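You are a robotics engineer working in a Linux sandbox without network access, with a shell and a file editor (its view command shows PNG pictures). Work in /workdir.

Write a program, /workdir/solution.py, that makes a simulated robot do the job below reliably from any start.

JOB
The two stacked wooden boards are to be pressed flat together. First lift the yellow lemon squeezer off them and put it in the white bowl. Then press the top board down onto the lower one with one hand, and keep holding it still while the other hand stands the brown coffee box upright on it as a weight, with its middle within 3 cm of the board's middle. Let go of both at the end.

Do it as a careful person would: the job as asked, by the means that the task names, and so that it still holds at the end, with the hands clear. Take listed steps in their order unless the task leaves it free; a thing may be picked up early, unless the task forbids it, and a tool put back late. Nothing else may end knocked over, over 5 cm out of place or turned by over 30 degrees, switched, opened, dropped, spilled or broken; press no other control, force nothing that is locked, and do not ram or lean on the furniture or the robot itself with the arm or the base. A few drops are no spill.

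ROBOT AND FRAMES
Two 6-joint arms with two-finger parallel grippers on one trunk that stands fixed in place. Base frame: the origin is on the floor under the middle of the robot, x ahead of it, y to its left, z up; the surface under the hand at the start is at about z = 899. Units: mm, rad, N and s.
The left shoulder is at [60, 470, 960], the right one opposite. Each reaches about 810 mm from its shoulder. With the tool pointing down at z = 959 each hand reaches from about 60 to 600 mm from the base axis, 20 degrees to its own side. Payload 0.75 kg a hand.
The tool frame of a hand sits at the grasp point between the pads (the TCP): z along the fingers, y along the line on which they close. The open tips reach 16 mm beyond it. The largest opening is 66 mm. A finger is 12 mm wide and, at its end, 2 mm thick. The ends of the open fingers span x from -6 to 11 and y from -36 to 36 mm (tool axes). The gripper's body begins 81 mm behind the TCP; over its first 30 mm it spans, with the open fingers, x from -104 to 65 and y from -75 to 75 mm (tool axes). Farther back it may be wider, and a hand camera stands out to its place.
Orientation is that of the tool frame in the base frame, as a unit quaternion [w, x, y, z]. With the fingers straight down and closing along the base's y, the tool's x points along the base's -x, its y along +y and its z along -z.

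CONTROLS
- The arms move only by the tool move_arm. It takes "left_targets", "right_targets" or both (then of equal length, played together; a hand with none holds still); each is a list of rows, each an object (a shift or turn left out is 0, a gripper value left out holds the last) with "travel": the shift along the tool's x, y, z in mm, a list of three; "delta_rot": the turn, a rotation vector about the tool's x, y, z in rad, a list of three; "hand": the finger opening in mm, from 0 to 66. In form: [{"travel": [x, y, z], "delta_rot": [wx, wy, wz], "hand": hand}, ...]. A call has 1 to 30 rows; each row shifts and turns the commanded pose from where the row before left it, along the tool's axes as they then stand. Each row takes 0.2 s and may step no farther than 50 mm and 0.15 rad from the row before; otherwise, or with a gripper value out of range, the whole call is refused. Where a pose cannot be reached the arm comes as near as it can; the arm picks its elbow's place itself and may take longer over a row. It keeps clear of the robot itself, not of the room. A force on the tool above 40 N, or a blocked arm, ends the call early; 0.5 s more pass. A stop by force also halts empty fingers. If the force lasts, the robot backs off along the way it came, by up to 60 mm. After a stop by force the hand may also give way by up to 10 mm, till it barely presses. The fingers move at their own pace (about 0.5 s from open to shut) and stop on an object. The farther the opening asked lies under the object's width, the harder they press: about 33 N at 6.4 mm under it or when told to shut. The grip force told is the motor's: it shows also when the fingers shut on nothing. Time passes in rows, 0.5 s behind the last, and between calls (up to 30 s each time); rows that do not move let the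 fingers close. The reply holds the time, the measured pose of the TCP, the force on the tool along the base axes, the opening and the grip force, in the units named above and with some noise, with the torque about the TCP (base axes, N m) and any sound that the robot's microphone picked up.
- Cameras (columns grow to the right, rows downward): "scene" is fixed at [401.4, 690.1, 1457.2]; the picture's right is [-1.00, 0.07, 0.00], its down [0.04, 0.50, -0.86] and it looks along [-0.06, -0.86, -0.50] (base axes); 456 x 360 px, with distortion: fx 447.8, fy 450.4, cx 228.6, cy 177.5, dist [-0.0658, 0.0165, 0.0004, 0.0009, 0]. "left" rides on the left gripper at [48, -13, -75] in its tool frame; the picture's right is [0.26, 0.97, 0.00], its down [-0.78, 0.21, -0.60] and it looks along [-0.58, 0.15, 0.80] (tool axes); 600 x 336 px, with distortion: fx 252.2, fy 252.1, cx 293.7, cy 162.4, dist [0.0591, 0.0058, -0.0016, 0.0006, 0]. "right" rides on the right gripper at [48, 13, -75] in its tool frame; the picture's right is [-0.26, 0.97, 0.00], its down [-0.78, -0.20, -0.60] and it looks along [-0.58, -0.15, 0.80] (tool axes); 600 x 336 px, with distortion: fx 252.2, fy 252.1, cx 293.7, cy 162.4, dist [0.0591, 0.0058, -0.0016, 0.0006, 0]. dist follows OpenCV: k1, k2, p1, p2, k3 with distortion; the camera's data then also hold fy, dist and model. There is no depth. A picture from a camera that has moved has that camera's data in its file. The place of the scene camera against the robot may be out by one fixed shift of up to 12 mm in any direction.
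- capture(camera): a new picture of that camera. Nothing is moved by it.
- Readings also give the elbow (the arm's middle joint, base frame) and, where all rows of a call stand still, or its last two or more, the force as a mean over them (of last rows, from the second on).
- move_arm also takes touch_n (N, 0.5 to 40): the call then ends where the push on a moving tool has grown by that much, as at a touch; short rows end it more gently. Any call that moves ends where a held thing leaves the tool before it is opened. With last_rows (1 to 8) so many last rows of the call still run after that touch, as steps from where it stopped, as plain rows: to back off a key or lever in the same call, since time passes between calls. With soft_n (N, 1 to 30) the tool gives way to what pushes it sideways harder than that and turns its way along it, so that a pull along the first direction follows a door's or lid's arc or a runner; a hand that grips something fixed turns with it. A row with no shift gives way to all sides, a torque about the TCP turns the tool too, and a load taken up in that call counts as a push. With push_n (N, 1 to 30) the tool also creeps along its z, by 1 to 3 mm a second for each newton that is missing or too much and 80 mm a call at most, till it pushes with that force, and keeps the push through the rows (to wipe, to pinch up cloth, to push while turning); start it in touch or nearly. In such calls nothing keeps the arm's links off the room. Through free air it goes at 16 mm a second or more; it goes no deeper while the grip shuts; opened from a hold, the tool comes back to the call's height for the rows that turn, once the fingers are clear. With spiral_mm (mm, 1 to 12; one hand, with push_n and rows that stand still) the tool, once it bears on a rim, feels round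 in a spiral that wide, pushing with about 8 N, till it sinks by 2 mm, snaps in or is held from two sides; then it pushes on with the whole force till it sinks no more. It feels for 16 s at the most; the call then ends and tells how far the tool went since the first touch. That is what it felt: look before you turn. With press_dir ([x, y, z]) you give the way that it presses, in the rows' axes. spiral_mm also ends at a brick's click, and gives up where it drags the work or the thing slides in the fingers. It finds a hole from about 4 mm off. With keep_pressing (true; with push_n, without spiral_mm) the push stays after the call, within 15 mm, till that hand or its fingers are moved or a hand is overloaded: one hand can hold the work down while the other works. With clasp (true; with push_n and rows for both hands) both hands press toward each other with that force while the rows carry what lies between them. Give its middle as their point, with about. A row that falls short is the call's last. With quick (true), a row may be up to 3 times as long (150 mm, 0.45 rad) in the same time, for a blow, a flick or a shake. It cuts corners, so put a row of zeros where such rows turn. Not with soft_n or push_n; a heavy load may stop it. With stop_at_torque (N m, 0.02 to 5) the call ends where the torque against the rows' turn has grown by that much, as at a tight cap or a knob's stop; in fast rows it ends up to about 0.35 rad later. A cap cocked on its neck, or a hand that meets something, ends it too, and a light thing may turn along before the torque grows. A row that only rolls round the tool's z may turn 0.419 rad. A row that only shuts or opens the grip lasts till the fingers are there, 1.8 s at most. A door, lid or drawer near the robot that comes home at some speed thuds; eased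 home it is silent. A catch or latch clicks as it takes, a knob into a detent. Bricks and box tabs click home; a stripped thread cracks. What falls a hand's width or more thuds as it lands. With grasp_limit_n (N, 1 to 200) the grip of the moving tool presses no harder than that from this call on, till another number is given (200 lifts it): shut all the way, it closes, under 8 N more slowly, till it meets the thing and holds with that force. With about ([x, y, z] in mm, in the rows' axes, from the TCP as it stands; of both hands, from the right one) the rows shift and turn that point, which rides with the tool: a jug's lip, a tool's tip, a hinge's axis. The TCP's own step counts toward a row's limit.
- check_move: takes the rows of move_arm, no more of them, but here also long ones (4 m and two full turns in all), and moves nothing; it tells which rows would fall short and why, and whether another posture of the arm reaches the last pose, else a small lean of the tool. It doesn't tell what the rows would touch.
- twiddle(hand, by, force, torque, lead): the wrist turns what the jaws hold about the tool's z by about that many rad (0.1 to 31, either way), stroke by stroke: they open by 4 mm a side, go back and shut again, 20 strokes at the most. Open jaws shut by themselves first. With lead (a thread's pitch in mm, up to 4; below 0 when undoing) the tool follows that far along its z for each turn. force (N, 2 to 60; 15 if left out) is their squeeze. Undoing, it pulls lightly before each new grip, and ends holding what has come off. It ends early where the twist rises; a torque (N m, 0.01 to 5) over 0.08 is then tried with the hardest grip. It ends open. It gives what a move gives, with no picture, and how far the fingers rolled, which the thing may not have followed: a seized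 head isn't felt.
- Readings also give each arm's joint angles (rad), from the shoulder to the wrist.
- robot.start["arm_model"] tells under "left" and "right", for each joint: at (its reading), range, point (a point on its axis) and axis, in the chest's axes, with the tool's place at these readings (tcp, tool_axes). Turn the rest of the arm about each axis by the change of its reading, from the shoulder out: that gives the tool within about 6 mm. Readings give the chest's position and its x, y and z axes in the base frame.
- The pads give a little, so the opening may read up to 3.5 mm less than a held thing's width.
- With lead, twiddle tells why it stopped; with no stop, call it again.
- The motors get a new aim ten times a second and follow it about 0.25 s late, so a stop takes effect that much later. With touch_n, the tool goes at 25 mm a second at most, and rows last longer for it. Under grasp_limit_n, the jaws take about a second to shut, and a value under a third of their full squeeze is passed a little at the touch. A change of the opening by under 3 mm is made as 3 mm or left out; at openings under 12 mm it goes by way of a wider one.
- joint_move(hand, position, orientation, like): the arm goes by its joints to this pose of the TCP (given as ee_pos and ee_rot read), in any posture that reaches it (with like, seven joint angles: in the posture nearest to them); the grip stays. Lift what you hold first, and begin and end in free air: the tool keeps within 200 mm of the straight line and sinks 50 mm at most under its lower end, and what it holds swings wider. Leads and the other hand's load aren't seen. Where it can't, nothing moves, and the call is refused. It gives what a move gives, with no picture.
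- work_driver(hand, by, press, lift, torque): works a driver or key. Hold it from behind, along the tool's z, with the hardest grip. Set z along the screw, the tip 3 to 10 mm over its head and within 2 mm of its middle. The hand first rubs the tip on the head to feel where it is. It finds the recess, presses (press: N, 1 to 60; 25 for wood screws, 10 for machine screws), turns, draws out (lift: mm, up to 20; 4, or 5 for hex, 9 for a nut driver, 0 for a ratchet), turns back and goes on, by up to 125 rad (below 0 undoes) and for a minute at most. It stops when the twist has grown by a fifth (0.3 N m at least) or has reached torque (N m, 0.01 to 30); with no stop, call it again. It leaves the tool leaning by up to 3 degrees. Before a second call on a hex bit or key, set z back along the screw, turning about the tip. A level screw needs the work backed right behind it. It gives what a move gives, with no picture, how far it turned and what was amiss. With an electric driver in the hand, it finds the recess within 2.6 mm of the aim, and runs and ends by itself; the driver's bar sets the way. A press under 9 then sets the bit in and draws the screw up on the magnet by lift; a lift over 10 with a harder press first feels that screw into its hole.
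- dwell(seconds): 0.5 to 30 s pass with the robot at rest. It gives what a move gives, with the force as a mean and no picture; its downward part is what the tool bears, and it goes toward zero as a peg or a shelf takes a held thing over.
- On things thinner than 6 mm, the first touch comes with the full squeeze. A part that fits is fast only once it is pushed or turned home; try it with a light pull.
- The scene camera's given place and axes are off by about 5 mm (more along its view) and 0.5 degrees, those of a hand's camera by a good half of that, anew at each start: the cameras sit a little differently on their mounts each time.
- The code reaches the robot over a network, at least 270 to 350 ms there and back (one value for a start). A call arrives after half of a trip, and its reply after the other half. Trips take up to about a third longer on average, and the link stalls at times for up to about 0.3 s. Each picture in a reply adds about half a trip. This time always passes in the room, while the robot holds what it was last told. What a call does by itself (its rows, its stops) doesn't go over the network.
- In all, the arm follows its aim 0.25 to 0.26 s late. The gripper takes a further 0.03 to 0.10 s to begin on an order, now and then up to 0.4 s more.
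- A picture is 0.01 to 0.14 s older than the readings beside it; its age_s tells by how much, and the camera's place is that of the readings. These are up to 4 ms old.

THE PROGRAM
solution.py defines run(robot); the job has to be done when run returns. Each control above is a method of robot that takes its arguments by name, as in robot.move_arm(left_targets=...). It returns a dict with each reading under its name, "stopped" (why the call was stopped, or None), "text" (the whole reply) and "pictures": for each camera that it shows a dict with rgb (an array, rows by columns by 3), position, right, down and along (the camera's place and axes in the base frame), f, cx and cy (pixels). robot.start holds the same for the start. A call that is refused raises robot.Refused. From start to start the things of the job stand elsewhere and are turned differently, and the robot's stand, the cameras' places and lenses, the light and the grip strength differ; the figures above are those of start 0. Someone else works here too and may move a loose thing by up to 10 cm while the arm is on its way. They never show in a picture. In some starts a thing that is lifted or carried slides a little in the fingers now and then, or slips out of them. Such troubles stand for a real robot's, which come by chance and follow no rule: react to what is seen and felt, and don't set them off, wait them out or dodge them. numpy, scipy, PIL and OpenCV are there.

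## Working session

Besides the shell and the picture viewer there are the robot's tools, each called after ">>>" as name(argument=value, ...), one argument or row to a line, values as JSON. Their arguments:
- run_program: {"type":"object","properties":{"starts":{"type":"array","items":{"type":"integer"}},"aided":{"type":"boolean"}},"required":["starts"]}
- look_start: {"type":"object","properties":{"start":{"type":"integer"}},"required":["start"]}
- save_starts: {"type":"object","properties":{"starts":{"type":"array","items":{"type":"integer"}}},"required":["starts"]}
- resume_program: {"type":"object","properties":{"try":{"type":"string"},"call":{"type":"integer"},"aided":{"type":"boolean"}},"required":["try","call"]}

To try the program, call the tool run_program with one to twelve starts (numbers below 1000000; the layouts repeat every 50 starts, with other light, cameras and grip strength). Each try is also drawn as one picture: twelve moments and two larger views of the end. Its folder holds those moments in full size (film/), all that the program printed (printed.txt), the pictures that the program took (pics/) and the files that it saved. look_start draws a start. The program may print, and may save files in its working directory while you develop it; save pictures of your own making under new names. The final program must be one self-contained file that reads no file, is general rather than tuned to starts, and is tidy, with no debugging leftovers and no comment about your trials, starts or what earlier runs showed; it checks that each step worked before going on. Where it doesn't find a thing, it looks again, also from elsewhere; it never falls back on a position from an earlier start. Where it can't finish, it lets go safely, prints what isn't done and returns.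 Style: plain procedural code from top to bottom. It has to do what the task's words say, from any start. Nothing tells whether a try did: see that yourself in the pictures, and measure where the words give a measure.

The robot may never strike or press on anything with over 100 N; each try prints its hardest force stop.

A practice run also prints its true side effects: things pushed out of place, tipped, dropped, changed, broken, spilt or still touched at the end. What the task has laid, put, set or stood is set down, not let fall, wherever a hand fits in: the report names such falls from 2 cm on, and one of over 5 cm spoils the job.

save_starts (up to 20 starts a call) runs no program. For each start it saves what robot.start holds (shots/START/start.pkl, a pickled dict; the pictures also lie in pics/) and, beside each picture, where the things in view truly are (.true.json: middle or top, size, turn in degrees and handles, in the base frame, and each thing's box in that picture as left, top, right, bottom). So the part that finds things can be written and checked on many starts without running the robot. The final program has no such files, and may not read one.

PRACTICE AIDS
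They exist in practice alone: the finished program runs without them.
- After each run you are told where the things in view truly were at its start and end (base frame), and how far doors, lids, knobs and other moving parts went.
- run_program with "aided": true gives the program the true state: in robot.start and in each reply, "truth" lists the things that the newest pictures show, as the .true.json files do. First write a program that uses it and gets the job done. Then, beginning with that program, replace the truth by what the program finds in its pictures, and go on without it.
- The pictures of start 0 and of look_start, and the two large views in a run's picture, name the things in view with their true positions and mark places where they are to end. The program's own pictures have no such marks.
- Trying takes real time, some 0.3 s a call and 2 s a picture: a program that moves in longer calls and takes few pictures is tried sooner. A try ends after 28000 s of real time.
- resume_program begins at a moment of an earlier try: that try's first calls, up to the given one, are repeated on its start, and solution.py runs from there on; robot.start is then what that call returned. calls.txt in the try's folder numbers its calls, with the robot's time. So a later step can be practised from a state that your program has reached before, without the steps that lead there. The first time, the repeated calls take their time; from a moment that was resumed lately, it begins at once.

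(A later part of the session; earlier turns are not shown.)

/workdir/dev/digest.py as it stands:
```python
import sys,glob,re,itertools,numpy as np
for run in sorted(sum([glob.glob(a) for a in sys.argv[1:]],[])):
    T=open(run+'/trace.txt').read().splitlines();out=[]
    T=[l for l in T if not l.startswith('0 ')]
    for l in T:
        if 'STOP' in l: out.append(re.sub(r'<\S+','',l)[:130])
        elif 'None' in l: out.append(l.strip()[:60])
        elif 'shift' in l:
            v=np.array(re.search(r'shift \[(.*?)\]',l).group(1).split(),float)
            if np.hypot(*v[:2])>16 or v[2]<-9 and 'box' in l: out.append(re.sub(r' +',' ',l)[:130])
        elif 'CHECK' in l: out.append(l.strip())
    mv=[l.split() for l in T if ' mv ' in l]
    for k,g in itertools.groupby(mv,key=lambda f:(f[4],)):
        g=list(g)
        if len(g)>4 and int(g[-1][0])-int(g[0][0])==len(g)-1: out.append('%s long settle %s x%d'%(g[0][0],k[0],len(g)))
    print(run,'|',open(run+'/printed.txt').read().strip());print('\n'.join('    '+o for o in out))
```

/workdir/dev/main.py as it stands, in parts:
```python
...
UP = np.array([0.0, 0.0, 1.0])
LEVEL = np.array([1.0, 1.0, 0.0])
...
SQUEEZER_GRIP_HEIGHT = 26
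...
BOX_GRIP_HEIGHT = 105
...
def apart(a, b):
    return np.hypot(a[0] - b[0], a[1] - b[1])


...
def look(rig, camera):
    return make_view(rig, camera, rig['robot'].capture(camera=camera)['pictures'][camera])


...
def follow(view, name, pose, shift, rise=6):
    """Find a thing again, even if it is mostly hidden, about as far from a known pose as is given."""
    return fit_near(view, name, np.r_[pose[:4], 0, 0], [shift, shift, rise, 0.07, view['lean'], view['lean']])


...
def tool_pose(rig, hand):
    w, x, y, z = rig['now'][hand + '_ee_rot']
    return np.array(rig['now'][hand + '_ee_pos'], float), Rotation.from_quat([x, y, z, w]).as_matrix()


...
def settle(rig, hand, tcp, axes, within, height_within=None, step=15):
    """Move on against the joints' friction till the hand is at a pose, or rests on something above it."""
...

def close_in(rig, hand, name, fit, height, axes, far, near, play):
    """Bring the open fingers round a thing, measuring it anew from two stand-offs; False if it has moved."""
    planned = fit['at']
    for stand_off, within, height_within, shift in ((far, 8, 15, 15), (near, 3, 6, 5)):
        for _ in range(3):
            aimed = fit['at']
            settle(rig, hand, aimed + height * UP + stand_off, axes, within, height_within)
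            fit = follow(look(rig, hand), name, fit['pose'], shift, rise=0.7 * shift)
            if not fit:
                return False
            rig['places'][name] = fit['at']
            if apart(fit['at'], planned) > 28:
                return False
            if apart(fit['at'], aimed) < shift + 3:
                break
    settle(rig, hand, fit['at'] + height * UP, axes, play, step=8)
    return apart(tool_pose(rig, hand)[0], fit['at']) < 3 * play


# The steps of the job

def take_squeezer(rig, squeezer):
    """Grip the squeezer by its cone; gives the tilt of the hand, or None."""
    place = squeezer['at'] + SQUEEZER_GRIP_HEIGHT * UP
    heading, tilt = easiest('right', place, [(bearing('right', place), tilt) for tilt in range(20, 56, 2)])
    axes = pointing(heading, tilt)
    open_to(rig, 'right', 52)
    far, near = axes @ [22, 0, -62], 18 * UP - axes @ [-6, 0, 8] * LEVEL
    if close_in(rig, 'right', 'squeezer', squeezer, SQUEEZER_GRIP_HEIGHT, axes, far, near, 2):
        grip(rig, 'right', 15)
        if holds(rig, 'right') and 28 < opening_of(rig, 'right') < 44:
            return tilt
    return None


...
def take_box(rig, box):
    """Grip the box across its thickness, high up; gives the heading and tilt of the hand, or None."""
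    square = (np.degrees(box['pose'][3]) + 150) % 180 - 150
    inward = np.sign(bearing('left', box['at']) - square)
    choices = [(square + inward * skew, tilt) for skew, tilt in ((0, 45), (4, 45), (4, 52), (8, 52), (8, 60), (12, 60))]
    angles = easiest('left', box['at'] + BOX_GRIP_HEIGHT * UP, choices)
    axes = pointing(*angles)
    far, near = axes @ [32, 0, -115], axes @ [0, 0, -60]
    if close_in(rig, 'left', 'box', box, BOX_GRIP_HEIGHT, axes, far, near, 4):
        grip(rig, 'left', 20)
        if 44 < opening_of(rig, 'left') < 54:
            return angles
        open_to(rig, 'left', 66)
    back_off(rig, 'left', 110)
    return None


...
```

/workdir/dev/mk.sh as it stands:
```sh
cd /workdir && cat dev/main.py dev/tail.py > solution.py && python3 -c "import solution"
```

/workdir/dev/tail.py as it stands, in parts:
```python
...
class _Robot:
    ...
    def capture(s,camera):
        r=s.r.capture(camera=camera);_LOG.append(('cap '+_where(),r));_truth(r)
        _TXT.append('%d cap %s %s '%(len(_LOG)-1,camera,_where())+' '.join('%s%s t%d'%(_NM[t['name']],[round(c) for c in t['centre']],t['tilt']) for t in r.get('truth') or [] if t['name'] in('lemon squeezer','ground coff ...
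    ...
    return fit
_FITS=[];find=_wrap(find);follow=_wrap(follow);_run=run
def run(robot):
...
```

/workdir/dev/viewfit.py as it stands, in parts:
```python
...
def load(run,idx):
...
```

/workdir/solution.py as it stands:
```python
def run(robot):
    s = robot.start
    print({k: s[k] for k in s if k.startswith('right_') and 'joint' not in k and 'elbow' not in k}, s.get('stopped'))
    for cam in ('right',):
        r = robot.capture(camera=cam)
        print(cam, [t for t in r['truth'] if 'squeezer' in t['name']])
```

```bash
cd /workdir && cp dev/main.py solution.py && grep -A1 -h "left the tool" runs/0*/trace.txt | cut -c1-170 | grep -v '^--' | awk '{print}' | head -70
```

```text
15   mv r t25 rise:353<lower_into_bowl:428 [439, 53, 1014] F[-4, -6, -3] w9.5  STOP stopped in row 8 (right hand): the held thing left the tool; the commanded pose is now
16   mv r t29 lower_into_bowl:434<put_squeezer_in_bowl:465 [399, -142, 1009] F[15, 14, 4] w0.0   
14   mv r t26 lower_into_bowl:434<put_squeezer_in_bowl:465 [478, -97, 1000] F[2, 3, 2] w9.9  STOP stopped in row 6 (right hand): the held thing left the tool; the command
15   mv r t28 lower_into_bowl:434<put_squeezer_in_bowl:465 [470, -187, 1009] F[16, 12, 3] w0.0   
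15   mv r t27 rise:353<lower_into_bowl:428 [490, 54, 1019] F[-13, -16, -8] w10.8  STOP stopped in row 8 (right hand): the held thing left the tool; the commanded pose is 
16   mv r t30 lower_into_bowl:434<put_squeezer_in_bowl:465 [470, -117, 1009] F[15, 13, 1] w0.0   
13   mv r t23 rise:365<lower_into_bowl:444 [440, -2, 1009] F[10, 14, 7] w9.9  STOP stopped in row 7 (right hand): the held thing left the tool; the commanded pose is now 
14   mv r t24 rise:365<put_squeezer_in_bowl:484 [439, -4, 1046] F[-20, -23, -12] w0.0   
14   mv r t25 rise:387<lower_into_bowl:467 [440, 54, 1018] F[-2, -4, -1] w0.0  STOP stopped in row 8 (right hand): the held thing left the tool; the commanded pose is now
15   mv r t26 rise:387<put_squeezer_in_bowl:506 [439, 53, 1047] F[-16, -23, -10] w0.0   
40   mv r t52 take_squeezer:456<put_squeezer_in_bowl:502 [478, 65, 947] F[6, 6, -1] w0.0  STOP stopped in row 1 (right hand): the held thing left the tool; the commanded 
41   mv r t54 take_squeezer:459<put_squeezer_in_bowl:502 [477, 64, 954] F[-5, -6, 1] w54.3   
38   mv r t57 lower_into_bowl:473<put_squeezer_in_bowl:504 [413, -164, 1023] F[-8, -6, -6] w0.0  STOP stopped in row 9 (right hand): the held thing left the tool; the com
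39   mv r t59 put_squeezer_in_bowl:508 [414, -165, 1023] F[0, -2, -1] w54.3   
60   mv r t86 rise:387<lower_into_bowl:467 [418, -177, 1002] F[3, 2, 3] w0.8  STOP stopped in row 9 (right hand): the held thing left the tool; the commanded pose is now 
61   mv r t88 put_squeezer_in_bowl:508 [418, -177, 1002] F[-4, -2, -2] w53.6   
113   mv r t149 seek:418<lower_into_bowl:480 [295, 157, 1089] F[2, 7, 2] w0.0  STOP stopped in row 4 (right hand): the held thing left the tool; the commanded pose is now
114 cap right seek:419<lower_into_bowl:480 squeezer[320, 176, 918] t0 box[500, 213, 970] t0
152   mv r t206 seek:418<lower_into_bowl:480 [248, 25, 1093] F[-3, -8, -6] w0.0  STOP stopped in row 4 (right hand): the held thing left the tool; the commanded pose is n
153 cap right seek:419<lower_into_bowl:480 squeezer[313, 2, 18] t0 box[500, 213, 970] t0
14   mv r t27 rise:419<lower_into_bowl:502 [442, -1, 1002] F[11, 14, 7] w5.1  STOP stopped in row 7 (right hand): the held thing left the tool; the commanded pose is now 
15   mv r t28 rise:419<put_back:518 [441, -2, 1002] F[-11, -13, -8] w0.0   
30   mv r t55 lower_into_bowl:503<put_squeezer_in_bowl:545 [449, -180, 1004] F[1, 0, 1] w0.0  STOP stopped in row 13 (right hand): the held thing left the tool; the comma
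31   mv r t56 rise:419<put_back:518 [449, -180, 1004] F[3, 2, 0] w0.0   
18   mv r t36 lower_into_bowl:512<put_squeezer_in_bowl:545 [475, -119, 971] F[0, -1, -2] w13.3  STOP stopped in row 7 (right hand): the held thing left the tool; the comm
19   mv r t38 rise:419<put_back:518 [473, -120, 987] F[0, -1, -8] w0.0   
22   mv r t41 rise:419<lower_into_bowl:502 [476, 18, 1025] F[-17, -19, -9] w0.0  STOP stopped in row 8 (right hand): the held thing left the tool; the commanded pose is n
23   mv r t44 back_off:424<let_go:679 [446, -16, 1099] F[0, 0, -8] w0.0   
```

```bash
cd /workdir && export OMP_NUM_THREADS=1 OPENBLAS_NUM_THREADS=1 && cat > dev/boxstat.py <<'E'
import sys,glob,pickle,numpy as np
from scipy.spatial.transform import Rotation as R
for d in sorted(sum([glob.glob(a) for a in sys.argv[1:]],[])):
    try: L=pickle.load(open(d+'/log.pkl','rb'));F=pickle.load(open(d+'/fits.pkl','rb'))
    except Exception: continue
    out=[];t0=None
    for i,fn,nm,a,k,pose in F:
        w,r=L[i]
        if nm!='box' or pose is None or not w.startswith('cap') or 'box_hang' in w or 'box_on' in w: continue
        t=[t for t in r.get('truth') or [] if 'coffee' in t['name']]
        now=[x for ww,x in L[:i] if not ww.startswith('cap')][-1]
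        if not t: continue
        t=t[0];tcp=np.array(now['left_ee_pos']);q=now['left_ee_rot'];A=R.from_quat([*q[1:],q[0]]).as_matrix()
        if 'seek' in w:
            t0=t;out.append('| seek dyaw %+.0f'%((np.degrees(pose[3])-t['yaw']+90)%180-90));continue
        u=np.array([np.cos(pose[3]),np.sin(pose[3])]);u*=np.sign(u@A[:2,2]);n=np.array([-u[1],u[0]])
        tip=tcp+16*A[:,2]
        skew=(np.degrees(np.arctan2(A[1,2],A[0,2])-pose[3])+90)%180-90
        mv=np.array(t['centre'][:2])-t0['centre'][:2]
        out.append('[tip lat %+.1f along %.0f up %.0f skew %+.0f tilt %.0f%s]'%((tip[:2]-pose[:2])@n,(tip[:2]-pose[:2])@u,tip[2]-pose[2]-140,skew,np.degrees(np.arccos(-A[2,2])),' MOVED %s %d'%(mv,t['yaw']-t0['yaw']) if np.abs(mv).max()>0 or t['yaw']!=t0['yaw'] else ''))
    print(d[5:],*out)
E
python3 dev/boxstat.py 'runs/00[7-9]*' 'runs/01[01]*' 'runs/01[89]*' 'runs/020*'
```

```text
Traceback (most recent call last):
  File "/workdir/dev/boxstat.py", line 19, in <module>
    mv=np.array(t['centre'][:2])-t0['centre'][:2]
                                 ~~^^^^^^^^^^
TypeError: 'NoneType' object is not subscriptable
```

```bash
cd /workdir && export OMP_NUM_THREADS=1 OPENBLAS_NUM_THREADS=1 && sed -i "s/if 'seek' in w:/if fn=='find':/; s/        if not t: continue/        if not t or (fn!='find' and t0 is None): continue/" dev/boxstat.py && python3 dev/boxstat.py 'runs/00[7-9]*' 'runs/01[01]*' 'runs/01[89]*' 'runs/020*' | cut -c1-260
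```

```text
007_start10
007_start7
008_start0
008_start1
008_start2
008_start3
008_start4
008_start5
008_start8
008_start9
010_start11
010_start12
010_start13
010_start14
010_start15
010_start16
010_start17
010_start18
010_start19
010_start6
011_start50
011_start52
011_start55
011_start57
011_start58
011_start59
011_start63
011_start68
018_start100
018_start109
018_start110
018_start111
018_start166
018_start214
018_start256
018_start3
019_start152
019_start153 | seek dyaw -3 [tip lat +0.3 along -94 up 25 skew -0 tilt 45] [tip lat -0.6 along -32 up -4 skew -1 tilt 45]
019_start156 | seek dyaw +5 [tip lat +33.4 along -109 up 19 skew +7 tilt 45] | seek dyaw +5 [tip lat -0.3 along -85 up 29 skew +2 tilt 45] [tip lat +4.4 along -33 up -4 skew +1 tilt 45]
019_start161 | seek dyaw +2 [tip lat +2.7 along -90 up 23 skew -0 tilt 45] [tip lat +1.8 along -33 up -5 skew -1 tilt 45]
019_start164 | seek dyaw -1 [tip lat +6.9 along -95 up 23 skew +2 tilt 45] [tip lat -4.3 along -34 up -6 skew -1 tilt 45]
019_start216 | seek dyaw -1 [tip lat -3.7 along -93 up 2 skew -1 tilt 45] [tip lat +0.0 along -30 up -8 skew -2 tilt 45]
020_start301
020_start305
020_start307
020_start312
020_start317
020_start318
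```

```bash
cd /workdir && export OMP_NUM_THREADS=1 OPENBLAS_NUM_THREADS=1 && sed -i "s/'box_on' in w/'box_on_middle' in w/" dev/boxstat.py && python3 dev/boxstat.py 'runs/00[7-9]*' 'runs/01[01]*' 'runs/01[89]*' 'runs/020*' | cut -c1-260
```

```text
007_start10 | seek dyaw +2 [tip lat -16.2 along -90 up 5 skew +2 tilt 45] [tip lat +5.3 along -29 up -3 skew -3 tilt 45] | seek dyaw +1
007_start7 | seek dyaw +2 [tip lat -10.0 along -92 up 7 skew +0 tilt 45] [tip lat +3.0 along -32 up -4 skew -1 tilt 45] | seek dyaw +6
008_start0 | seek dyaw -4 [tip lat -2.2 along -89 up 13 skew +0 tilt 45] [tip lat +0.1 along -30 up -5 skew -0 tilt 45] | seek dyaw -4
008_start1 | seek dyaw -1 [tip lat +2.4 along -96 up 21 skew +3 tilt 45] [tip lat -4.3 along -33 up -5 skew -0 tilt 45] | seek dyaw -2
008_start2 | seek dyaw -1 [tip lat -2.1 along -95 up 11 skew +3 tilt 45] [tip lat -2.3 along -29 up -4 skew +1 tilt 45] | seek dyaw -1
008_start3 | seek dyaw -3 [tip lat -1.8 along -90 up 25 skew +3 tilt 45] [tip lat -3.2 along -35 up -4 skew -1 tilt 45] | seek dyaw -2
008_start4 | seek dyaw -2 [tip lat +3.4 along -91 up 23 skew +2 tilt 46] [tip lat -5.5 along -31 up -8 skew -2 tilt 45] | seek dyaw -1
008_start5 | seek dyaw -0 [tip lat -0.8 along -95 up 23 skew +2 tilt 45] [tip lat -1.4 along -34 up -3 skew +0 tilt 45] | seek dyaw +1
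008_start8 | seek dyaw -2 [tip lat +3.0 along -82 up 10 skew -2 tilt 45] [tip lat +0.9 along -32 up -5 skew -2 tilt 45] | seek dyaw -2
008_start9 | seek dyaw +4 [tip lat +2.4 along -94 up 32 skew +1 tilt 45] [tip lat +6.1 along -33 up -7 skew -1 tilt 45] | seek dyaw +3
010_start11 | seek dyaw +2 [tip lat +3.5 along -90 up 26 skew +1 tilt 45] [tip lat +3.8 along -32 up -6 skew -2 tilt 45]
010_start12 | seek dyaw +2 [tip lat +1.4 along -89 up 12 skew -1 tilt 44] [tip lat +4.5 along -33 up -3 skew -2 tilt 45]
010_start13 | seek dyaw -4 [tip lat +5.3 along -91 up 18 skew +0 tilt 45] [tip lat -4.1 along -35 up -9 skew -1 tilt 45] | seek dyaw -4 [tip lat -1.5 along -88 up 19 skew +1 tilt 46] [tip lat -3.4 along -31 up -6 skew +0 tilt 45 MOVED [-1.  0.] 0]
010_start14 | seek dyaw -1 [tip lat -2.3 along -95 up 20 skew +2 tilt 45] [tip lat -2.5 along -30 up -7 skew -0 tilt 45]
010_start15 | seek dyaw -2 [tip lat +6.0 along -86 up 13 skew -0 tilt 45] [tip lat -0.0 along -34 up -4 skew -1 tilt 45]
010_start16 | seek dyaw -1 [tip lat -2.9 along -92 up -1 skew -2 tilt 46] [tip lat -0.5 along -30 up -3 skew -1 tilt 45]
010_start17 | seek dyaw +1 [tip lat -3.5 along -99 up 18 skew +4 tilt 45] [tip lat -1.2 along -30 up -4 skew +1 tilt 45]
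010_start18 | seek dyaw +0 [tip lat +5.9 along -97 up 20 skew +2 tilt 45] [tip lat -3.4 along -36 up -8 skew +2 tilt 45] | seek dyaw -0 [tip lat +4.4 along -88 up 9 skew +2 tilt 45] [tip lat -2.1 along -33 up -5 skew +2 tilt 45]
010_start19 | seek dyaw -0 [tip lat -4.2 along -94 up 22 skew +2 tilt 46] [tip lat -2.8 along -35 up -9 skew +0 tilt 45]
010_start6 | seek dyaw +5 [tip lat -9.5 along -90 up 24 skew +3 tilt 45] [tip lat +4.4 along -32 up -10 skew -2 tilt 45]
011_start50 | seek dyaw -4 [tip lat -3.9 along -90 up 12 skew +1 tilt 45] [tip lat -3.8 along -33 up -5 skew -1 tilt 45]
011_start52 | seek dyaw -1 [tip lat -1.5 along -94 up 13 skew +2 tilt 45] [tip lat -1.4 along -32 up -10 skew -1 tilt 46]
011_start55 | seek dyaw -0 [tip lat +0.3 along -97 up 28 skew +3 tilt 45] [tip lat -1.9 along -32 up -5 skew +1 tilt 45]
011_start57 | seek dyaw +2 [tip lat -8.6 along -96 up 10 skew -0 tilt 45] [tip lat +1.3 along -33 up -2 skew -0 tilt 46]
011_start58 | seek dyaw -2 [tip lat +1.7 along -85 up 10 skew -1 tilt 45] [tip lat +0.4 along -31 up -5 skew -2 tilt 45]
011_start59 | seek dyaw +4 [tip lat +3.2 along -95 up 23 skew +0 tilt 45] [tip lat +7.2 along -34 up 0 skew +1 tilt 46]
011_start63 | seek dyaw -3 [tip lat +6.4 along -93 up 17 skew +1 tilt 44] [tip lat -4.2 along -35 up -9 skew -2 tilt 45]
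011_start68 | seek dyaw +1 [tip lat +3.9 along -97 up 18 skew +2 tilt 45] [tip lat -1.7 along -35 up -7 skew +1 tilt 45]
018_start100 | seek dyaw -4 [tip lat -4.9 along -90 up 13 skew -0 tilt 45] [tip lat -2.2 along -31 up -4 skew -1 tilt 45]
018_start109 | seek dyaw +4 [tip lat +3.6 along -95 up 20 skew -1 tilt 45] [tip lat +6.4 along -31 up -1 skew +0 tilt 45]
018_start110 | seek dyaw +2 [tip lat -16.8 along -88 up 6 skew +2 tilt 45] [tip lat +6.0 along -30 up -3 skew -2 tilt 45]
018_start111 | seek dyaw +2 [tip lat +4.4 along -90 up 18 skew -0 tilt 45] [tip lat +2.4 along -33 up -4 skew -1 tilt 45]
018_start166 | seek dyaw -1 [tip lat -4.8 along -93 up 14 skew +1 tilt 45] [tip lat -2.1 along -30 up -7 skew -2 tilt 45]
018_start214 | seek dyaw -1 [tip lat +5.6 along -94 up 26 skew +2 tilt 45] [tip lat -3.6 along -35 up -4 skew -0 tilt 45]
018_start256 | seek dyaw +5 [tip lat -4.5 along -86 up 22 skew +2 tilt 45] [tip lat +3.7 along -34 up -4 skew -1 tilt 45]
018_start3 | seek dyaw -3 [tip lat -3.5 along -91 up 25 skew +4 tilt 44] [tip lat -3.8 along -35 up -4 skew -0 tilt 45]
019_start152
019_start153 | seek dyaw -3 [tip lat +0.3 along -94 up 25 skew -0 tilt 45] [tip lat -0.6 along -32 up -4 skew -1 tilt 45]
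019_start156 | seek dyaw +5 [tip lat +33.4 along -109 up 19 skew +7 tilt 45] | seek dyaw +5 [tip lat -0.3 along -85 up 29 skew +2 tilt 45] [tip lat +4.4 along -33 up -4 skew +1 tilt 45]
019_start161 | seek dyaw +2 [tip lat +2.7 along -90 up 23 skew -0 tilt 45] [tip lat +1.8 along -33 up -5 skew -1 tilt 45]
019_start164 | seek dyaw -1 [tip lat +6.9 along -95 up 23 skew +2 tilt 45] [tip lat -4.3 along -34 up -6 skew -1 tilt 45]
019_start216 | seek dyaw -1 [tip lat -3.7 along -93 up 2 skew -1 tilt 45] [tip lat +0.0 along -30 up -8 skew -2 tilt 45]
020_start301 | seek dyaw -2 [tip lat -3.2 along -97 up 20 skew +2 tilt 45] [tip lat -3.6 along -33 up -5 skew -0 tilt 45]
020_start305 | seek dyaw -0 [tip lat +1.4 along -96 up 26 skew +2 tilt 45] [tip lat -3.6 along -31 up -11 skew -1 tilt 45]
020_start307 | seek dyaw +1 [tip lat -9.9 along -91 up 9 skew -0 tilt 45] [tip lat +1.9 along -33 up -3 skew -1 tilt 45]
020_start312 | seek dyaw +2 [tip lat +0.5 along -88 up 12 skew -2 tilt 45] [tip lat +4.5 along -32 up -6 skew -2 tilt 45]
020_start317 | seek dyaw +1 [tip lat -3.4 along -99 up 15 skew +4 tilt 45] [tip lat -1.3 along -31 up -5 skew +2 tilt 45]
020_start318 | seek dyaw +0 [tip lat +5.3 along -97 up 19 skew +2 tilt 45] [tip lat -4.3 along -32 up -9 skew +1 tilt 45]
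```

```bash
cd /workdir && python3 - <<'E'
s=open('dev/main.py').read()
old=s[s.index("def close_in("):s.index("# The steps of the job")]
new='''def close_in(rig, hand, name, fit, height, axes, stand_offs, play):
    """Bring the open fingers round a thing, centring them on it anew at each stand-off; False if it has moved."""
    planned = fit['at']
    for stage, stand_off in enumerate(stand_offs):
        within, shift = (3, 5) if stage else (8, 15)
        for _ in range(3):
            aimed = fit['at']
            settle(rig, hand, aimed + height * UP + stand_off, axes, within, 2 * within)
            fit = follow(look(rig, hand), name, fit['pose'], shift, rise=0.7 * shift)
            if not fit:
                return False
            rig['places'][name] = fit['at']
            if apart(fit['at'], planned) > 28:
                return False
            aside = (tool_pose(rig, hand)[0] - stand_off - fit['at']) @ axes[:, 1]
            if abs(aside) < 0.8 * shift and apart(fit['at'], aimed) < shift + 3:
                break
    settle(rig, hand, fit['at'] + height * UP, axes, play, step=8)
    return apart(tool_pose(rig, hand)[0], fit['at']) < 3 * play


'''
s=s.replace(old,new)
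old='''    far, near = axes @ [22, 0, -62], 18 * UP - axes @ [-6, 0, 8] * LEVEL
    if close_in(rig, 'right', 'squeezer', squeezer, SQUEEZER_GRIP_HEIGHT, axes, far, near, 2):
'''
new='''    stand_offs = axes @ [22, 0, -62], 18 * UP - axes @ [-6, 0, 8] * LEVEL
    if close_in(rig, 'right', 'squeezer', squeezer, SQUEEZER_GRIP_HEIGHT, axes, stand_offs, 2):
'''
assert old in s; s=s.replace(old,new)
old='''    far, near = axes @ [32, 0, -115], axes @ [0, 0, -60]
    if close_in(rig, 'left', 'box', box, BOX_GRIP_HEIGHT, axes, far, near, 4):
'''
new='''    # The open fingers leave little room, so their tips come beside the box only at the last stand-off.
    stand_offs = axes @ [32, 0, -115], axes @ [0, 0, -84], axes @ [0, 0, -60]
    if close_in(rig, 'left', 'box', box, BOX_GRIP_HEIGHT, axes, stand_offs, 4):
'''
assert old in s; s=s.replace(old,new)
open('dev/main.py','w').write(s)
t=open('dev/tail.py').read()
if '_peek' not in t:
    t=t.replace("_FITS=[];find=","""def _peek(f):
    def g(rig,hand,*a,**k):
        r=rig['robot'].r.capture(camera=hand);n='coffee' if hand=='left' else 'squeezer'
        _TXT.append('     PEEK before %s %s'%(f.__name__,[(t['centre'],t['yaw'],t['tilt']) for t in r.get('truth') or [] if n in t['name']]))
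        return f(rig,hand,*a,**k)
    return g
grip=_peek(grip);back_off=_peek(back_off)
_FITS=[];find=""")
    open('dev/tail.py','w').write(t)
E
sh dev/mk.sh && echo built
```

```text
built
```

>>> run_program(
  starts=[20,70,120,59,109,110,156,71],
  aided=true,
)

```text
start 20: the program ran to its end; ended at 131 s after 75 calls; force stops 0; side effects: none; picture: runs/031_start20/film.png
truly, at the start (base frame, mm): lemon squeezer middle [440.0, 0.0, 942.0], turned 90.0 degrees; cereal bowl middle [471.0, -183.0, 930.0], turned 73.0 degrees; wooden board middle [440.0, 0.0, 918.0], turned 180.0 degrees; ground coffee box middle [322.0, 177.0, 970.0], turned 90.0 degrees; wooden board middle [440.0, 0.0, 906.0], turned 180.0 degrees; bread roll middle [468.0, 330.0, 923.0]; kitchen timer dial middle [388.0, -330.0, 932.0], turned to 0.0 degrees (shut 0.0, open 327.0); kitchen timer middle [388.0, -330.0, 912.0], turned -90.0 degrees; egg middle [361.0, 510.0, 924.0], turned -121.0 degrees; red mug middle [650.0, -229.0, 946.0], turned -85.0 degrees; small egg tray middle [358.0, 530.0, 911.0], turned -90.0 degrees; dinner plate middle [688.0, 150.0, 912.0], turned -93.0 degrees; cloth drawer middle [512.0, 155.0, 737.0], slid to -0.0 (shut 0.0, open 408.0); egg middle [362.0, 557.0, 924.0], turned -154.0 degrees
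truly, at the end (base frame, mm): lemon squeezer middle [470.0, -183.0, 925.0], turned 74.0 degrees; cereal bowl middle [471.0, -183.0, 930.0], turned 73.0 degrees; wooden board middle [441.0, 1.0, 918.0], turned -180.0 degrees; ground coffee box middle [436.0, -4.0, 994.0], turned 96.0 degrees; wooden board middle [441.0, 1.0, 906.0], turned -180.0 degrees; kitchen timer dial middle [388.0, -330.0, 932.0], turned to 0.0 degrees (shut 0.0, open 327.0); kitchen timer middle [388.0, -330.0, 912.0], turned -90.0 degrees; bread roll middle [468.0, 330.0, 923.0]; red mug middle [650.0, -229.0, 946.0], turned -85.0 degrees; dinner plate middle [688.0, 150.0, 912.0], turned -93.0 degrees
truly, parts that move: kitchen timer dial turns from 0 (shut) to 327 (open) degrees: 0 at the start, 0 to 0 on the way, 0 at the end; cloth drawer slides from 0 (shut) to 408 (open) mm: -0 at the start, -0 to -0 on the way, -0 at the end; mini oven temperature dial turns from 0 (shut) to 270 (open) degrees: -0 at the start, -0 to -0 on the way, -0 at the end; sandwich press plate turns from 0 (shut) to 100 (open) degrees: -0 at the start, -0 to -0 on the way, -0 at the end; mini oven timer dial turns from 0 (shut) to 270 (open) degrees: -0 at the start, -0 to -0 on the way, -0 at the end

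start 70: the program ran to its end; ended at 130 s after 78 calls; force stops 0; side effects: none; picture: runs/031_start70/film.png
truly, at the start (base frame, mm): lemon squeezer middle [440.0, 0.0, 942.0], turned 90.0 degrees; cereal bowl middle [471.0, -183.0, 930.0], turned 73.0 degrees; wooden board middle [440.0, 0.0, 918.0], turned 180.0 degrees; ground coffee box middle [322.0, 177.0, 970.0], turned 90.0 degrees; wooden board middle [440.0, 0.0, 906.0], turned 180.0 degrees; kitchen timer dial middle [388.0, -330.0, 932.0], turned to 0.0 degrees (shut 0.0, open 327.0); kitchen timer middle [388.0, -330.0, 912.0], turned -90.0 degrees; bread roll middle [468.0, 330.0, 923.0]; red mug middle [650.0, -229.0, 946.0], turned -85.0 degrees
truly, at the end (base frame, mm): lemon squeezer middle [470.0, -183.0, 925.0], turned 74.0 degrees; cereal bowl middle [471.0, -183.0, 930.0], turned 73.0 degrees; wooden board middle [442.0, 2.0, 918.0], turned -180.0 degrees; ground coffee box middle [440.0, -5.0, 994.0], turned 95.0 degrees; wooden board middle [441.0, 1.0, 906.0], turned -180.0 degrees; bread roll middle [468.0, 330.0, 923.0]; kitchen timer dial middle [388.0, -330.0, 932.0], turned to 0.0 degrees (shut 0.0, open 327.0); kitchen timer middle [388.0, -330.0, 912.0], turned -90.0 degrees; dinner plate middle [688.0, 150.0, 912.0], turned -93.0 degrees; red mug middle [650.0, -229.0, 946.0], turned -85.0 degrees; cloth drawer middle [512.0, 155.0, 737.0], slid to -0.0 (shut 0.0, open 408.0)
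truly, parts that move: kitchen timer dial turns from 0 (shut) to 327 (open) degrees: 0 at the start, 0 to 0 on the way, 0 at the end; dishwasher start button slides from 0 (shut) to 2 (open) mm: -0 at the start, -0 to -0 on the way, -0 at the end; sandwich press plate turns from 0 (shut) to 100 (open) degrees: -0 at the start, -0 to -0 on the way, -0 at the end; cloth drawer slides from 0 (shut) to 408 (open) mm: -0 at the start, -0 to -0 on the way, -0 at the end; mini oven timer dial turns from 0 (shut) to 270 (open) degrees: -0 at the start, -0 to -0 on the way, -0 at the end

start 120: the program ran to its end; ended at 155 s after 96 calls; force stops 0; side effects: none; picture: runs/031_start120/film.png
truly, at the start (base frame, mm): lemon squeezer middle [440.0, 0.0, 942.0], turned 90.0 degrees; cereal bowl middle [471.0, -183.0, 930.0], turned 73.0 degrees; wooden board middle [440.0, 0.0, 918.0], turned 180.0 degrees; ground coffee box middle [322.0, 177.0, 970.0], turned 90.0 degrees; wooden board middle [440.0, 0.0, 906.0], turned 180.0 degrees; kitchen timer dial middle [388.0, -330.0, 932.0], turned to 0.0 degrees (shut 0.0, open 327.0); kitchen timer middle [388.0, -330.0, 912.0], turned -90.0 degrees; bread roll middle [468.0, 330.0, 923.0]; red mug middle [650.0, -229.0, 946.0], turned -85.0 degrees; egg middle [361.0, 510.0, 924.0], turned -121.0 degrees
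truly, at the end (base frame, mm): lemon squeezer middle [470.0, -184.0, 925.0], turned 82.0 degrees; cereal bowl middle [471.0, -184.0, 930.0], turned 73.0 degrees; wooden board middle [440.0, 2.0, 918.0], turned -180.0 degrees; ground coffee box middle [434.0, -2.0, 994.0], turned 89.0 degrees; wooden board middle [440.0, 1.0, 906.0], turned -180.0 degrees; kitchen timer dial middle [388.0, -330.0, 932.0], turned to 0.0 degrees (shut 0.0, open 327.0); bread roll middle [468.0, 330.0, 923.0]; kitchen timer middle [388.0, -330.0, 912.0], turned -90.0 degrees; red mug middle [650.0, -229.0, 946.0], turned -85.0 degrees; dinner plate middle [688.0, 150.0, 912.0], turned -93.0 degrees
truly, parts that move: kitchen timer dial turns from 0 (shut) to 327 (open) degrees: 0 at the start, 0 to 0 on the way, 0 at the end; dishwasher start button slides from 0 (shut) to 2 (open) mm: -0 at the start, -0 to -0 on the way, -0 at the end; sandwich press plate turns from 0 (shut) to 100 (open) degrees: -0 at the start, -0 to -0 on the way, -0 at the end; cloth drawer slides from 0 (shut) to 408 (open) mm: -0 at the start, -0 to -0 on the way, -0 at the end; mini oven timer dial turns from 0 (shut) to 270 (open) degrees: -0 at the start, -0 to -0 on the way, -0 at the end

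start 59: the program ran to its end; ended at 138 s after 78 calls; force stops 2, the hardest at 40 N; side effects: none; picture: runs/031_start59/film.png
truly, at the start (base frame, mm): lemon squeezer middle [490.0, 0.0, 942.0], turned 90.0 degrees; cereal bowl middle [510.0, -200.0, 930.0], turned 90.0 degrees; wooden board middle [490.0, 0.0, 918.0], turned 180.0 degrees; ground coffee box middle [564.0, 205.0, 970.0], turned 90.0 degrees; wooden board middle [490.0, 0.0, 906.0], turned 180.0 degrees; kitchen timer dial middle [438.0, -330.0, 932.0], turned to 0.0 degrees (shut 0.0, open 327.0); kitchen timer middle [438.0, -330.0, 912.0], turned -90.0 degrees; bread roll middle [518.0, 330.0, 923.0]
truly, at the end (base frame, mm): lemon squeezer middle [507.0, -202.0, 925.0], turned 71.0 degrees; cereal bowl middle [508.0, -201.0, 930.0], turned 90.0 degrees; wooden board middle [493.0, 3.0, 918.0], turned 180.0 degrees; ground coffee box middle [499.0, -1.0, 994.0], turned 111.0 degrees; wooden board middle [492.0, 2.0, 906.0], turned -180.0 degrees; kitchen timer dial middle [438.0, -330.0, 932.0], turned to 0.0 degrees (shut 0.0, open 327.0); kitchen timer middle [438.0, -330.0, 912.0], turned -90.0 degrees; dinner plate middle [738.0, 150.0, 912.0], turned -93.0 degrees; red mug middle [700.0, -229.0, 946.0], turned -85.0 degrees; cloth drawer middle [562.0, 155.0, 737.0], slid to -0.0 (shut 0.0, open 408.0)
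truly, parts that move: kitchen timer dial turns from 0 (shut) to 327 (open) degrees: 0 at the start, 0 to 0 on the way, 0 at the end; dishwasher start button slides from 0 (shut) to 2 (open) mm: -0 at the start, -0 to -0 on the way, -0 at the end; sandwich press plate turns from 0 (shut) to 100 (open) degrees: -0 at the start, -0 to -0 on the way, -0 at the end; cloth drawer slides from 0 (shut) to 408 (open) mm: -0 at the start, -0 to -0 on the way, -0 at the end; mini oven timer dial turns from 0 (shut) to 270 (open) degrees: -0 at the start, -0 to -0 on the way, -0 at the end

start 109: the program ran to its end; ended at 130 s after 74 calls; force stops 0; side effects: none; picture: runs/031_start109/film.png
truly, at the start (base frame, mm): lemon squeezer middle [490.0, 0.0, 942.0], turned 90.0 degrees; cereal bowl middle [510.0, -200.0, 930.0], turned 90.0 degrees; wooden board middle [490.0, 0.0, 918.0], turned 180.0 degrees; ground coffee box middle [564.0, 205.0, 970.0], turned 90.0 degrees; wooden board middle [490.0, 0.0, 906.0], turned 180.0 degrees; kitchen timer dial middle [438.0, -330.0, 932.0], turned to 0.0 degrees (shut 0.0, open 327.0); kitchen timer middle [438.0, -330.0, 912.0], turned -90.0 degrees; bread roll middle [518.0, 330.0, 923.0]
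truly, at the end (base frame, mm): lemon squeezer middle [501.0, -204.0, 929.0], turned 74.0 degrees; cereal bowl middle [508.0, -201.0, 930.0], turned 90.0 degrees; wooden board middle [491.0, 1.0, 918.0], turned 180.0 degrees; ground coffee box middle [501.0, 0.0, 994.0], turned 112.0 degrees; wooden board middle [491.0, 1.0, 906.0], turned 180.0 degrees; kitchen timer dial middle [438.0, -330.0, 932.0], turned to 0.0 degrees (shut 0.0, open 327.0); kitchen timer middle [438.0, -330.0, 912.0], turned -90.0 degrees; dinner plate middle [738.0, 150.0, 912.0], turned -93.0 degrees; red mug middle [700.0, -229.0, 946.0], turned -85.0 degrees; cloth drawer middle [562.0, 155.0, 737.0], slid to -0.0 (shut 0.0, open 408.0)
truly, parts that move: kitchen timer dial turns from 0 (shut) to 327 (open) degrees: 0 at the start, 0 to 0 on the way, 0 at the end; dishwasher start button slides from 0 (shut) to 2 (open) mm: -0 at the start, -0 to -0 on the way, -0 at the end; mini oven timer dial turns from 0 (shut) to 270 (open) degrees: -0 at the start, -0 to -0 on the way, -0 at the end; sandwich press plate turns from 0 (shut) to 100 (open) degrees: -0 at the start, -0 to -0 on the way, -0 at the end; cloth drawer slides from 0 (shut) to 408 (open) mm: -0 at the start, -0 to -0 on the way, -0 at the end

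start 110: the program ran to its end; ended at 182 s after 111 calls; force stops 0; side effects: none; picture: runs/031_start110/film.png
truly, at the start (base frame, mm): lemon squeezer middle [440.0, 50.0, 942.0], turned 90.0 degrees; cereal bowl middle [463.0, -132.0, 930.0], turned 4.0 degrees; wooden board middle [440.0, 50.0, 918.0], turned 180.0 degrees; ground coffee box middle [357.0, 238.0, 970.0], turned 90.0 degrees; wooden board middle [440.0, 50.0, 906.0], turned 180.0 degrees; bread roll middle [468.0, 380.0, 923.0]; kitchen timer dial middle [388.0, -280.0, 932.0], turned to 0.0 degrees (shut 0.0, open 327.0); kitchen timer middle [388.0, -280.0, 912.0], turned -90.0 degrees; egg middle [361.0, 560.0, 924.0], turned -121.0 degrees; red mug middle [650.0, -179.0, 946.0], turned -85.0 degrees; cloth drawer middle [512.0, 205.0, 737.0], slid to -0.0 (shut 0.0, open 408.0); dinner plate middle [688.0, 200.0, 912.0], turned -93.0 degrees; small egg tray middle [358.0, 580.0, 911.0], turned -90.0 degrees
truly, at the end (base frame, mm): lemon squeezer middle [461.0, -132.0, 925.0], turned 76.0 degrees; cereal bowl middle [462.0, -131.0, 930.0], turned 5.0 degrees; wooden board middle [441.0, 51.0, 918.0], turned -180.0 degrees; ground coffee box middle [443.0, 45.0, 994.0], turned 89.0 degrees; wooden board middle [441.0, 51.0, 906.0], turned 180.0 degrees; kitchen timer dial middle [388.0, -280.0, 932.0], turned to 0.0 degrees (shut 0.0, open 327.0); kitchen timer middle [388.0, -280.0, 912.0], turned -90.0 degrees; bread roll middle [468.0, 380.0, 923.0]; red mug middle [650.0, -179.0, 946.0], turned -85.0 degrees; dinner plate middle [688.0, 200.0, 912.0], turned -93.0 degrees
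truly, parts that move: kitchen timer dial turns from 0 (shut) to 327 (open) degrees: 0 at the start, 0 to 0 on the way, 0 at the end; cloth drawer slides from 0 (shut) to 408 (open) mm: -0 at the start, -0 to -0 on the way, -0 at the end; mini oven temperature dial turns from 0 (shut) to 270 (open) degrees: 0 at the start, 0 to 0 on the way, 0 at the end; mini oven timer dial turns from 0 (shut) to 270 (open) degrees: -0 at the start, -0 to -0 on the way, -0 at the end; sandwich press plate turns from 0 (shut) to 100 (open) degrees: -0 at the start, -0 to -0 on the way, -0 at the end

start 156: the program ran to its end; ended at 129 s after 78 calls; force stops 0; side effects: none; picture: runs/031_start156/film.png
truly, at the start (base frame, mm): lemon squeezer middle [440.0, 0.0, 942.0], turned 90.0 degrees; cereal bowl middle [457.0, -186.0, 930.0], turned 166.0 degrees; wooden board middle [440.0, 0.0, 918.0], turned -180.0 degrees; ground coffee box middle [379.0, 240.0, 970.0], turned 90.0 degrees; wooden board middle [440.0, 0.0, 906.0], turned -180.0 degrees; kitchen timer middle [388.0, -330.0, 912.0], turned -90.0 degrees; bread roll middle [468.0, 330.0, 923.0]; red mug middle [650.0, -228.0, 946.0], turned -85.0 degrees; egg middle [361.0, 510.0, 924.0], turned -121.0 degrees
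truly, at the end (base frame, mm): lemon squeezer middle [456.0, -186.0, 925.0], turned 75.0 degrees; cereal bowl middle [457.0, -186.0, 930.0], turned 166.0 degrees; wooden board middle [442.0, 1.0, 918.0], turned -180.0 degrees; ground coffee box middle [450.0, 1.0, 994.0], turned 86.0 degrees; wooden board middle [441.0, 1.0, 906.0], turned -180.0 degrees; bread roll middle [468.0, 330.0, 923.0]; kitchen timer dial middle [388.0, -330.0, 932.0], turned to 0.0 degrees (shut 0.0, open 327.0); kitchen timer middle [388.0, -330.0, 912.0], turned -90.0 degrees; dinner plate middle [688.0, 150.0, 912.0], turned -93.0 degrees; red mug middle [650.0, -228.0, 946.0], turned -85.0 degrees; cloth drawer middle [512.0, 155.0, 737.0], slid to -0.0 (shut 0.0, open 408.0)
truly, parts that move: dishwasher start button slides from 0 (shut) to 2 (open) mm: -0 at the start, -0 to -0 on the way, -0 at the end; sandwich press plate turns from 0 (shut) to 100 (open) degrees: -0 at the start, -0 to -0 on the way, -0 at the end; kitchen timer dial turns from 0 (shut) to 327 (open) degrees: 0 at the start, 0 to 0 on the way, 0 at the end; mini oven timer dial turns from 0 (shut) to 270 (open) degrees: -0 at the start, -0 to -0 on the way, -0 at the end; cloth drawer slides from 0 (shut) to 408 (open) mm: -0 at the start, -0 to -0 on the way, -0 at the end

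start 71: the program ran to its end; ended at 150 s after 89 calls; force stops 0; side effects: none; picture: runs/031_start71/film.png
truly, at the start (base frame, mm): lemon squeezer middle [490.0, 50.0, 942.0], turned 90.0 degrees; cereal bowl middle [493.0, -128.0, 930.0], turned 170.0 degrees; wooden board middle [490.0, 50.0, 918.0], turned 180.0 degrees; ground coffee box middle [361.0, 285.0, 970.0], turned 90.0 degrees; kitchen timer dial middle [438.0, -280.0, 932.0], turned to 0.0 degrees (shut 0.0, open 327.0); wooden board middle [490.0, 50.0, 906.0], turned 180.0 degrees; kitchen timer middle [438.0, -280.0, 912.0], turned -90.0 degrees; bread roll middle [518.0, 380.0, 923.0]; egg middle [411.0, 560.0, 924.0], turned -121.0 degrees
truly, at the end (base frame, mm): lemon squeezer middle [492.0, -128.0, 925.0], turned 174.0 degrees; cereal bowl middle [493.0, -128.0, 930.0], turned 170.0 degrees; wooden board middle [491.0, 51.0, 918.0], turned -180.0 degrees; ground coffee box middle [490.0, 49.0, 994.0], turned 90.0 degrees; wooden board middle [490.0, 50.0, 906.0], turned -180.0 degrees; kitchen timer dial middle [438.0, -280.0, 932.0], turned to 0.0 degrees (shut 0.0, open 327.0); bread roll middle [518.0, 380.0, 923.0]; kitchen timer middle [438.0, -280.0, 912.0], turned -90.0 degrees; red mug middle [700.0, -179.0, 946.0], turned -85.0 degrees; dinner plate middle [738.0, 200.0, 912.0], turned -93.0 degrees
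truly, parts that move: kitchen timer dial turns from 0 (shut) to 327 (open) degrees: 0 at the start, 0 to 0 on the way, 0 at the end; dishwasher start button slides from 0 (shut) to 2 (open) mm: -0 at the start, -0 to -0 on the way, -0 at the end; sandwich press plate turns from 0 (shut) to 100 (open) degrees: -0 at the start, -0 to -0 on the way, -0 at the end; cloth drawer slides from 0 (shut) to 408 (open) mm: -0 at the start, -0 to -0 on the way, -0 at the end; mini oven timer dial turns from 0 (shut) to 270 (open) degrees: -0 at the start, -0 to -0 on the way, -0 at the end
```

```bash
cd /workdir && export OMP_NUM_THREADS=1 OPENBLAS_NUM_THREADS=1 && python3 dev/boxstat.py 'runs/031*' | sed 's/ tilt 4[456]//g' | cut -c1-330; for d in runs/031*; do echo $d; grep PEEK $d/trace.txt; done; python3 dev/digest.py 'runs/031*' | cut -c1-220
```

```text
031_start109 | seek dyaw +4 [tip lat +2.2 along -94 up 21 skew -0] [tip lat +2.9 along -50 up 13 skew -0] [tip lat +3.5 along -31 up -12 skew -0]
031_start110 | seek dyaw +2 [tip lat -12.3 along -83 up 7 skew +0] [tip lat -2.6 along -94 up 4 skew -2] [tip lat +7.0 along -49 up 15 skew -1] [tip lat +2.0 along -46 up 9 skew -3] [tip lat +1.0 along -32 up -2 skew -2]
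031_start120 | seek dyaw -6 [tip lat +7.1 along -94 up 25 skew +2] [tip lat -6.5 along -52 up 11 skew +2] [tip lat -2.2 along -47 up 12 skew +1] [tip lat -2.4 along -31 up -3 skew +0]
031_start156 | seek dyaw +6 [tip lat -7.1 along -87 up 24 skew +2] [tip lat +3.9 along -49 up 11 skew -0] [tip lat +1.2 along -47 up 8 skew +0] [tip lat -0.1 along -34 up -2 skew -1]
031_start20 | seek dyaw -6 [tip lat +4.5 along -95 up 24 skew +3] [tip lat -6.7 along -49 up 10 skew +1] [tip lat -0.8 along -46 up 14 skew +2] [tip lat -1.0 along -32 up 1 skew +3]
031_start59 | seek dyaw +4 [tip lat +3.5 along -95 up 21 skew +0] [tip lat +3.0 along -50 up 13 skew -0] [tip lat +2.0 along -33 up -10 skew -1]
031_start70 | seek dyaw -7 [tip lat +11.1 along -95 up 23 skew +3] [tip lat -0.2 along -96 up 4 skew +1] [tip lat -9.6 along -47 up 13 skew +2] [tip lat -0.8 along -46 up 14 skew +2] [tip lat -2.6 along -30 up -4 skew +3]
031_start71 | seek dyaw -0 [tip lat -8.7 along -87 up 16 skew +2] [tip lat +1.3 along -47 up 14 skew -1] [tip lat +3.7 along -32 up 0 skew -0]
runs/031_start109
     PEEK before grip [([490.0, 0.0, 942.0], 90.0, 0)]
     PEEK before grip [([564.0, 205.0, 970.0], 90.0, 0)]
     PEEK before back_off [([501.0, 0.0, 994.0], 112.0, 0)]
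     PEEK before back_off [([501.0, -204.0, 929.0], 74.0, 8)]
runs/031_start110
     PEEK before grip [([385.0, 25.0, 942.0], 89.0, 0)]
     PEEK before grip [([386.0, 27.0, 942.0], 90.0, 0)]
     PEEK before grip [([357.0, 238.0, 970.0], 90.0, 0)]
     PEEK before back_off [([443.0, 45.0, 994.0], 89.0, 0)]
     PEEK before back_off [([461.0, -132.0, 925.0], 76.0, 0)]
runs/031_start120
     PEEK before grip [([440.0, 0.0, 942.0], 90.0, 0)]
     PEEK before grip [([471.0, -184.0, 925.0], 81.0, 0)]
     PEEK before grip [([322.0, 177.0, 970.0], 90.0, 0)]
     PEEK before back_off [([436.0, -5.0, 994.0], 96.0, 0)]
     PEEK before back_off [([470.0, -184.0, 925.0], 82.0, 0)]
runs/031_start156
     PEEK before grip [([440.0, 0.0, 942.0], 90.0, 0)]
     PEEK before grip [([379.0, 240.0, 970.0], 90.0, 0)]
     PEEK before back_off [([450.0, 0.0, 994.0], 86.0, 0)]
     PEEK before back_off [([456.0, -186.0, 925.0], 75.0, 0)]
runs/031_start20
     PEEK before grip [([440.0, 0.0, 942.0], 90.0, 0)]
     PEEK before grip [([322.0, 177.0, 970.0], 90.0, 0)]
     PEEK before back_off [([437.0, -4.0, 994.0], 96.0, 0)]
     PEEK before back_off [([470.0, -183.0, 925.0], 74.0, 0)]
runs/031_start59
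     PEEK before grip [([490.0, 0.0, 942.0], 90.0, 0)]
     PEEK before grip [([564.0, 205.0, 970.0], 90.0, 0)]
     PEEK before back_off [([499.0, -1.0, 994.0], 111.0, 0)]
     PEEK before back_off [([507.0, -202.0, 925.0], 71.0, 0)]
runs/031_start70
     PEEK before grip [([440.0, 0.0, 942.0], 90.0, 0)]
     PEEK before grip [([322.0, 177.0, 970.0], 90.0, 0)]
     PEEK before back_off [([440.0, -5.0, 994.0], 95.0, 0)]
     PEEK before back_off [([470.0, -183.0, 925.0], 74.0, 0)]
runs/031_start71
     PEEK before grip [([490.0, 50.0, 942.0], 90.0, 0)]
     PEEK before grip [([469.0, 32.0, 942.0], -173.0, 0)]
     PEEK before grip [([361.0, 285.0, 970.0], 90.0, 0)]
     PEEK before back_off [([490.0, 49.0, 994.0], 90.0, 0)]
     PEEK before back_off [([492.0, -128.0, 925.0], 174.0, 0)]
runs/031_start109 | 
    CHECK measured [ 9. -4.] true [10. -1.]
runs/031_start110 | 
    8 follow squeezer at [389 16 919] yaw 12 lean [-0.6 2.4] seen 0.38 score 0.44 shift [-51.9 -21.6 5.5] err [ 5 -8 -5]
    25     follow bowl None
    49     follow bowl None
    63 follow board at [449 36 894] yaw 177 lean [-1.7 0.5] seen 0.49 score 0.58 shift [ 9.6 -18.2 -0.5] err [ 9 -14 -6]
    72 follow box at [369 239 914] yaw 93 lean [-3.2 -0.5] seen 0.64 score 0.69 shift [11.5 11.9 14.7] err [12 1 14]
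    CHECK measured [ 5. -3.] true [ 2. -6.]
runs/031_start120 | 
    15   mv r t30 lower_into_bowl:509 [459, -181, 1003] F[-2, -2, -1] w17.5  STOP stopped in row 8 (right hand): the held thing left t
    CHECK measured [-7. -5.] true [-6. -5.]
runs/031_start156 | 
    CHECK measured [ 8. -2.] true [8. 0.]
runs/031_start20 | 
    CHECK measured [-5. -5.] true [-5. -5.]
runs/031_start59 | 
    49 follow box at [565 193 902] yaw -85 lean [ 2.2 -0.5] seen 0.23 score 0.31 shift [ 0.2 -6.8 -51. ] err [ 1 -8 -6]
    51   mv l t97 lower_onto_board:642 [564, 176, 1101] F[-30, 10, -16] w48.5  STOP stopped in row 4 (left hand): the force on the too
    52   mv l t99 lower_onto_board:642 [563, 163, 1084] F[-32, 10, -15] w48.5  STOP stopped in row 4 (left hand): the force on the too
    CHECK measured [ 7. -5.] true [ 6. -4.]
    62 long settle lower_onto_board:649<stand_box_on_board:675 x5
runs/031_start70 | 
    CHECK measured [-1. -8.] true [-2. -7.]
runs/031_start71 | 
    13   mv r t28 rise:423 [487, 56, 1021] F[-13, -15, -7] w16.0  STOP stopped in row 8 (right hand): the held thing left the tool; th
    CHECK measured [ 1. -2.] true [-1. -2.]
```

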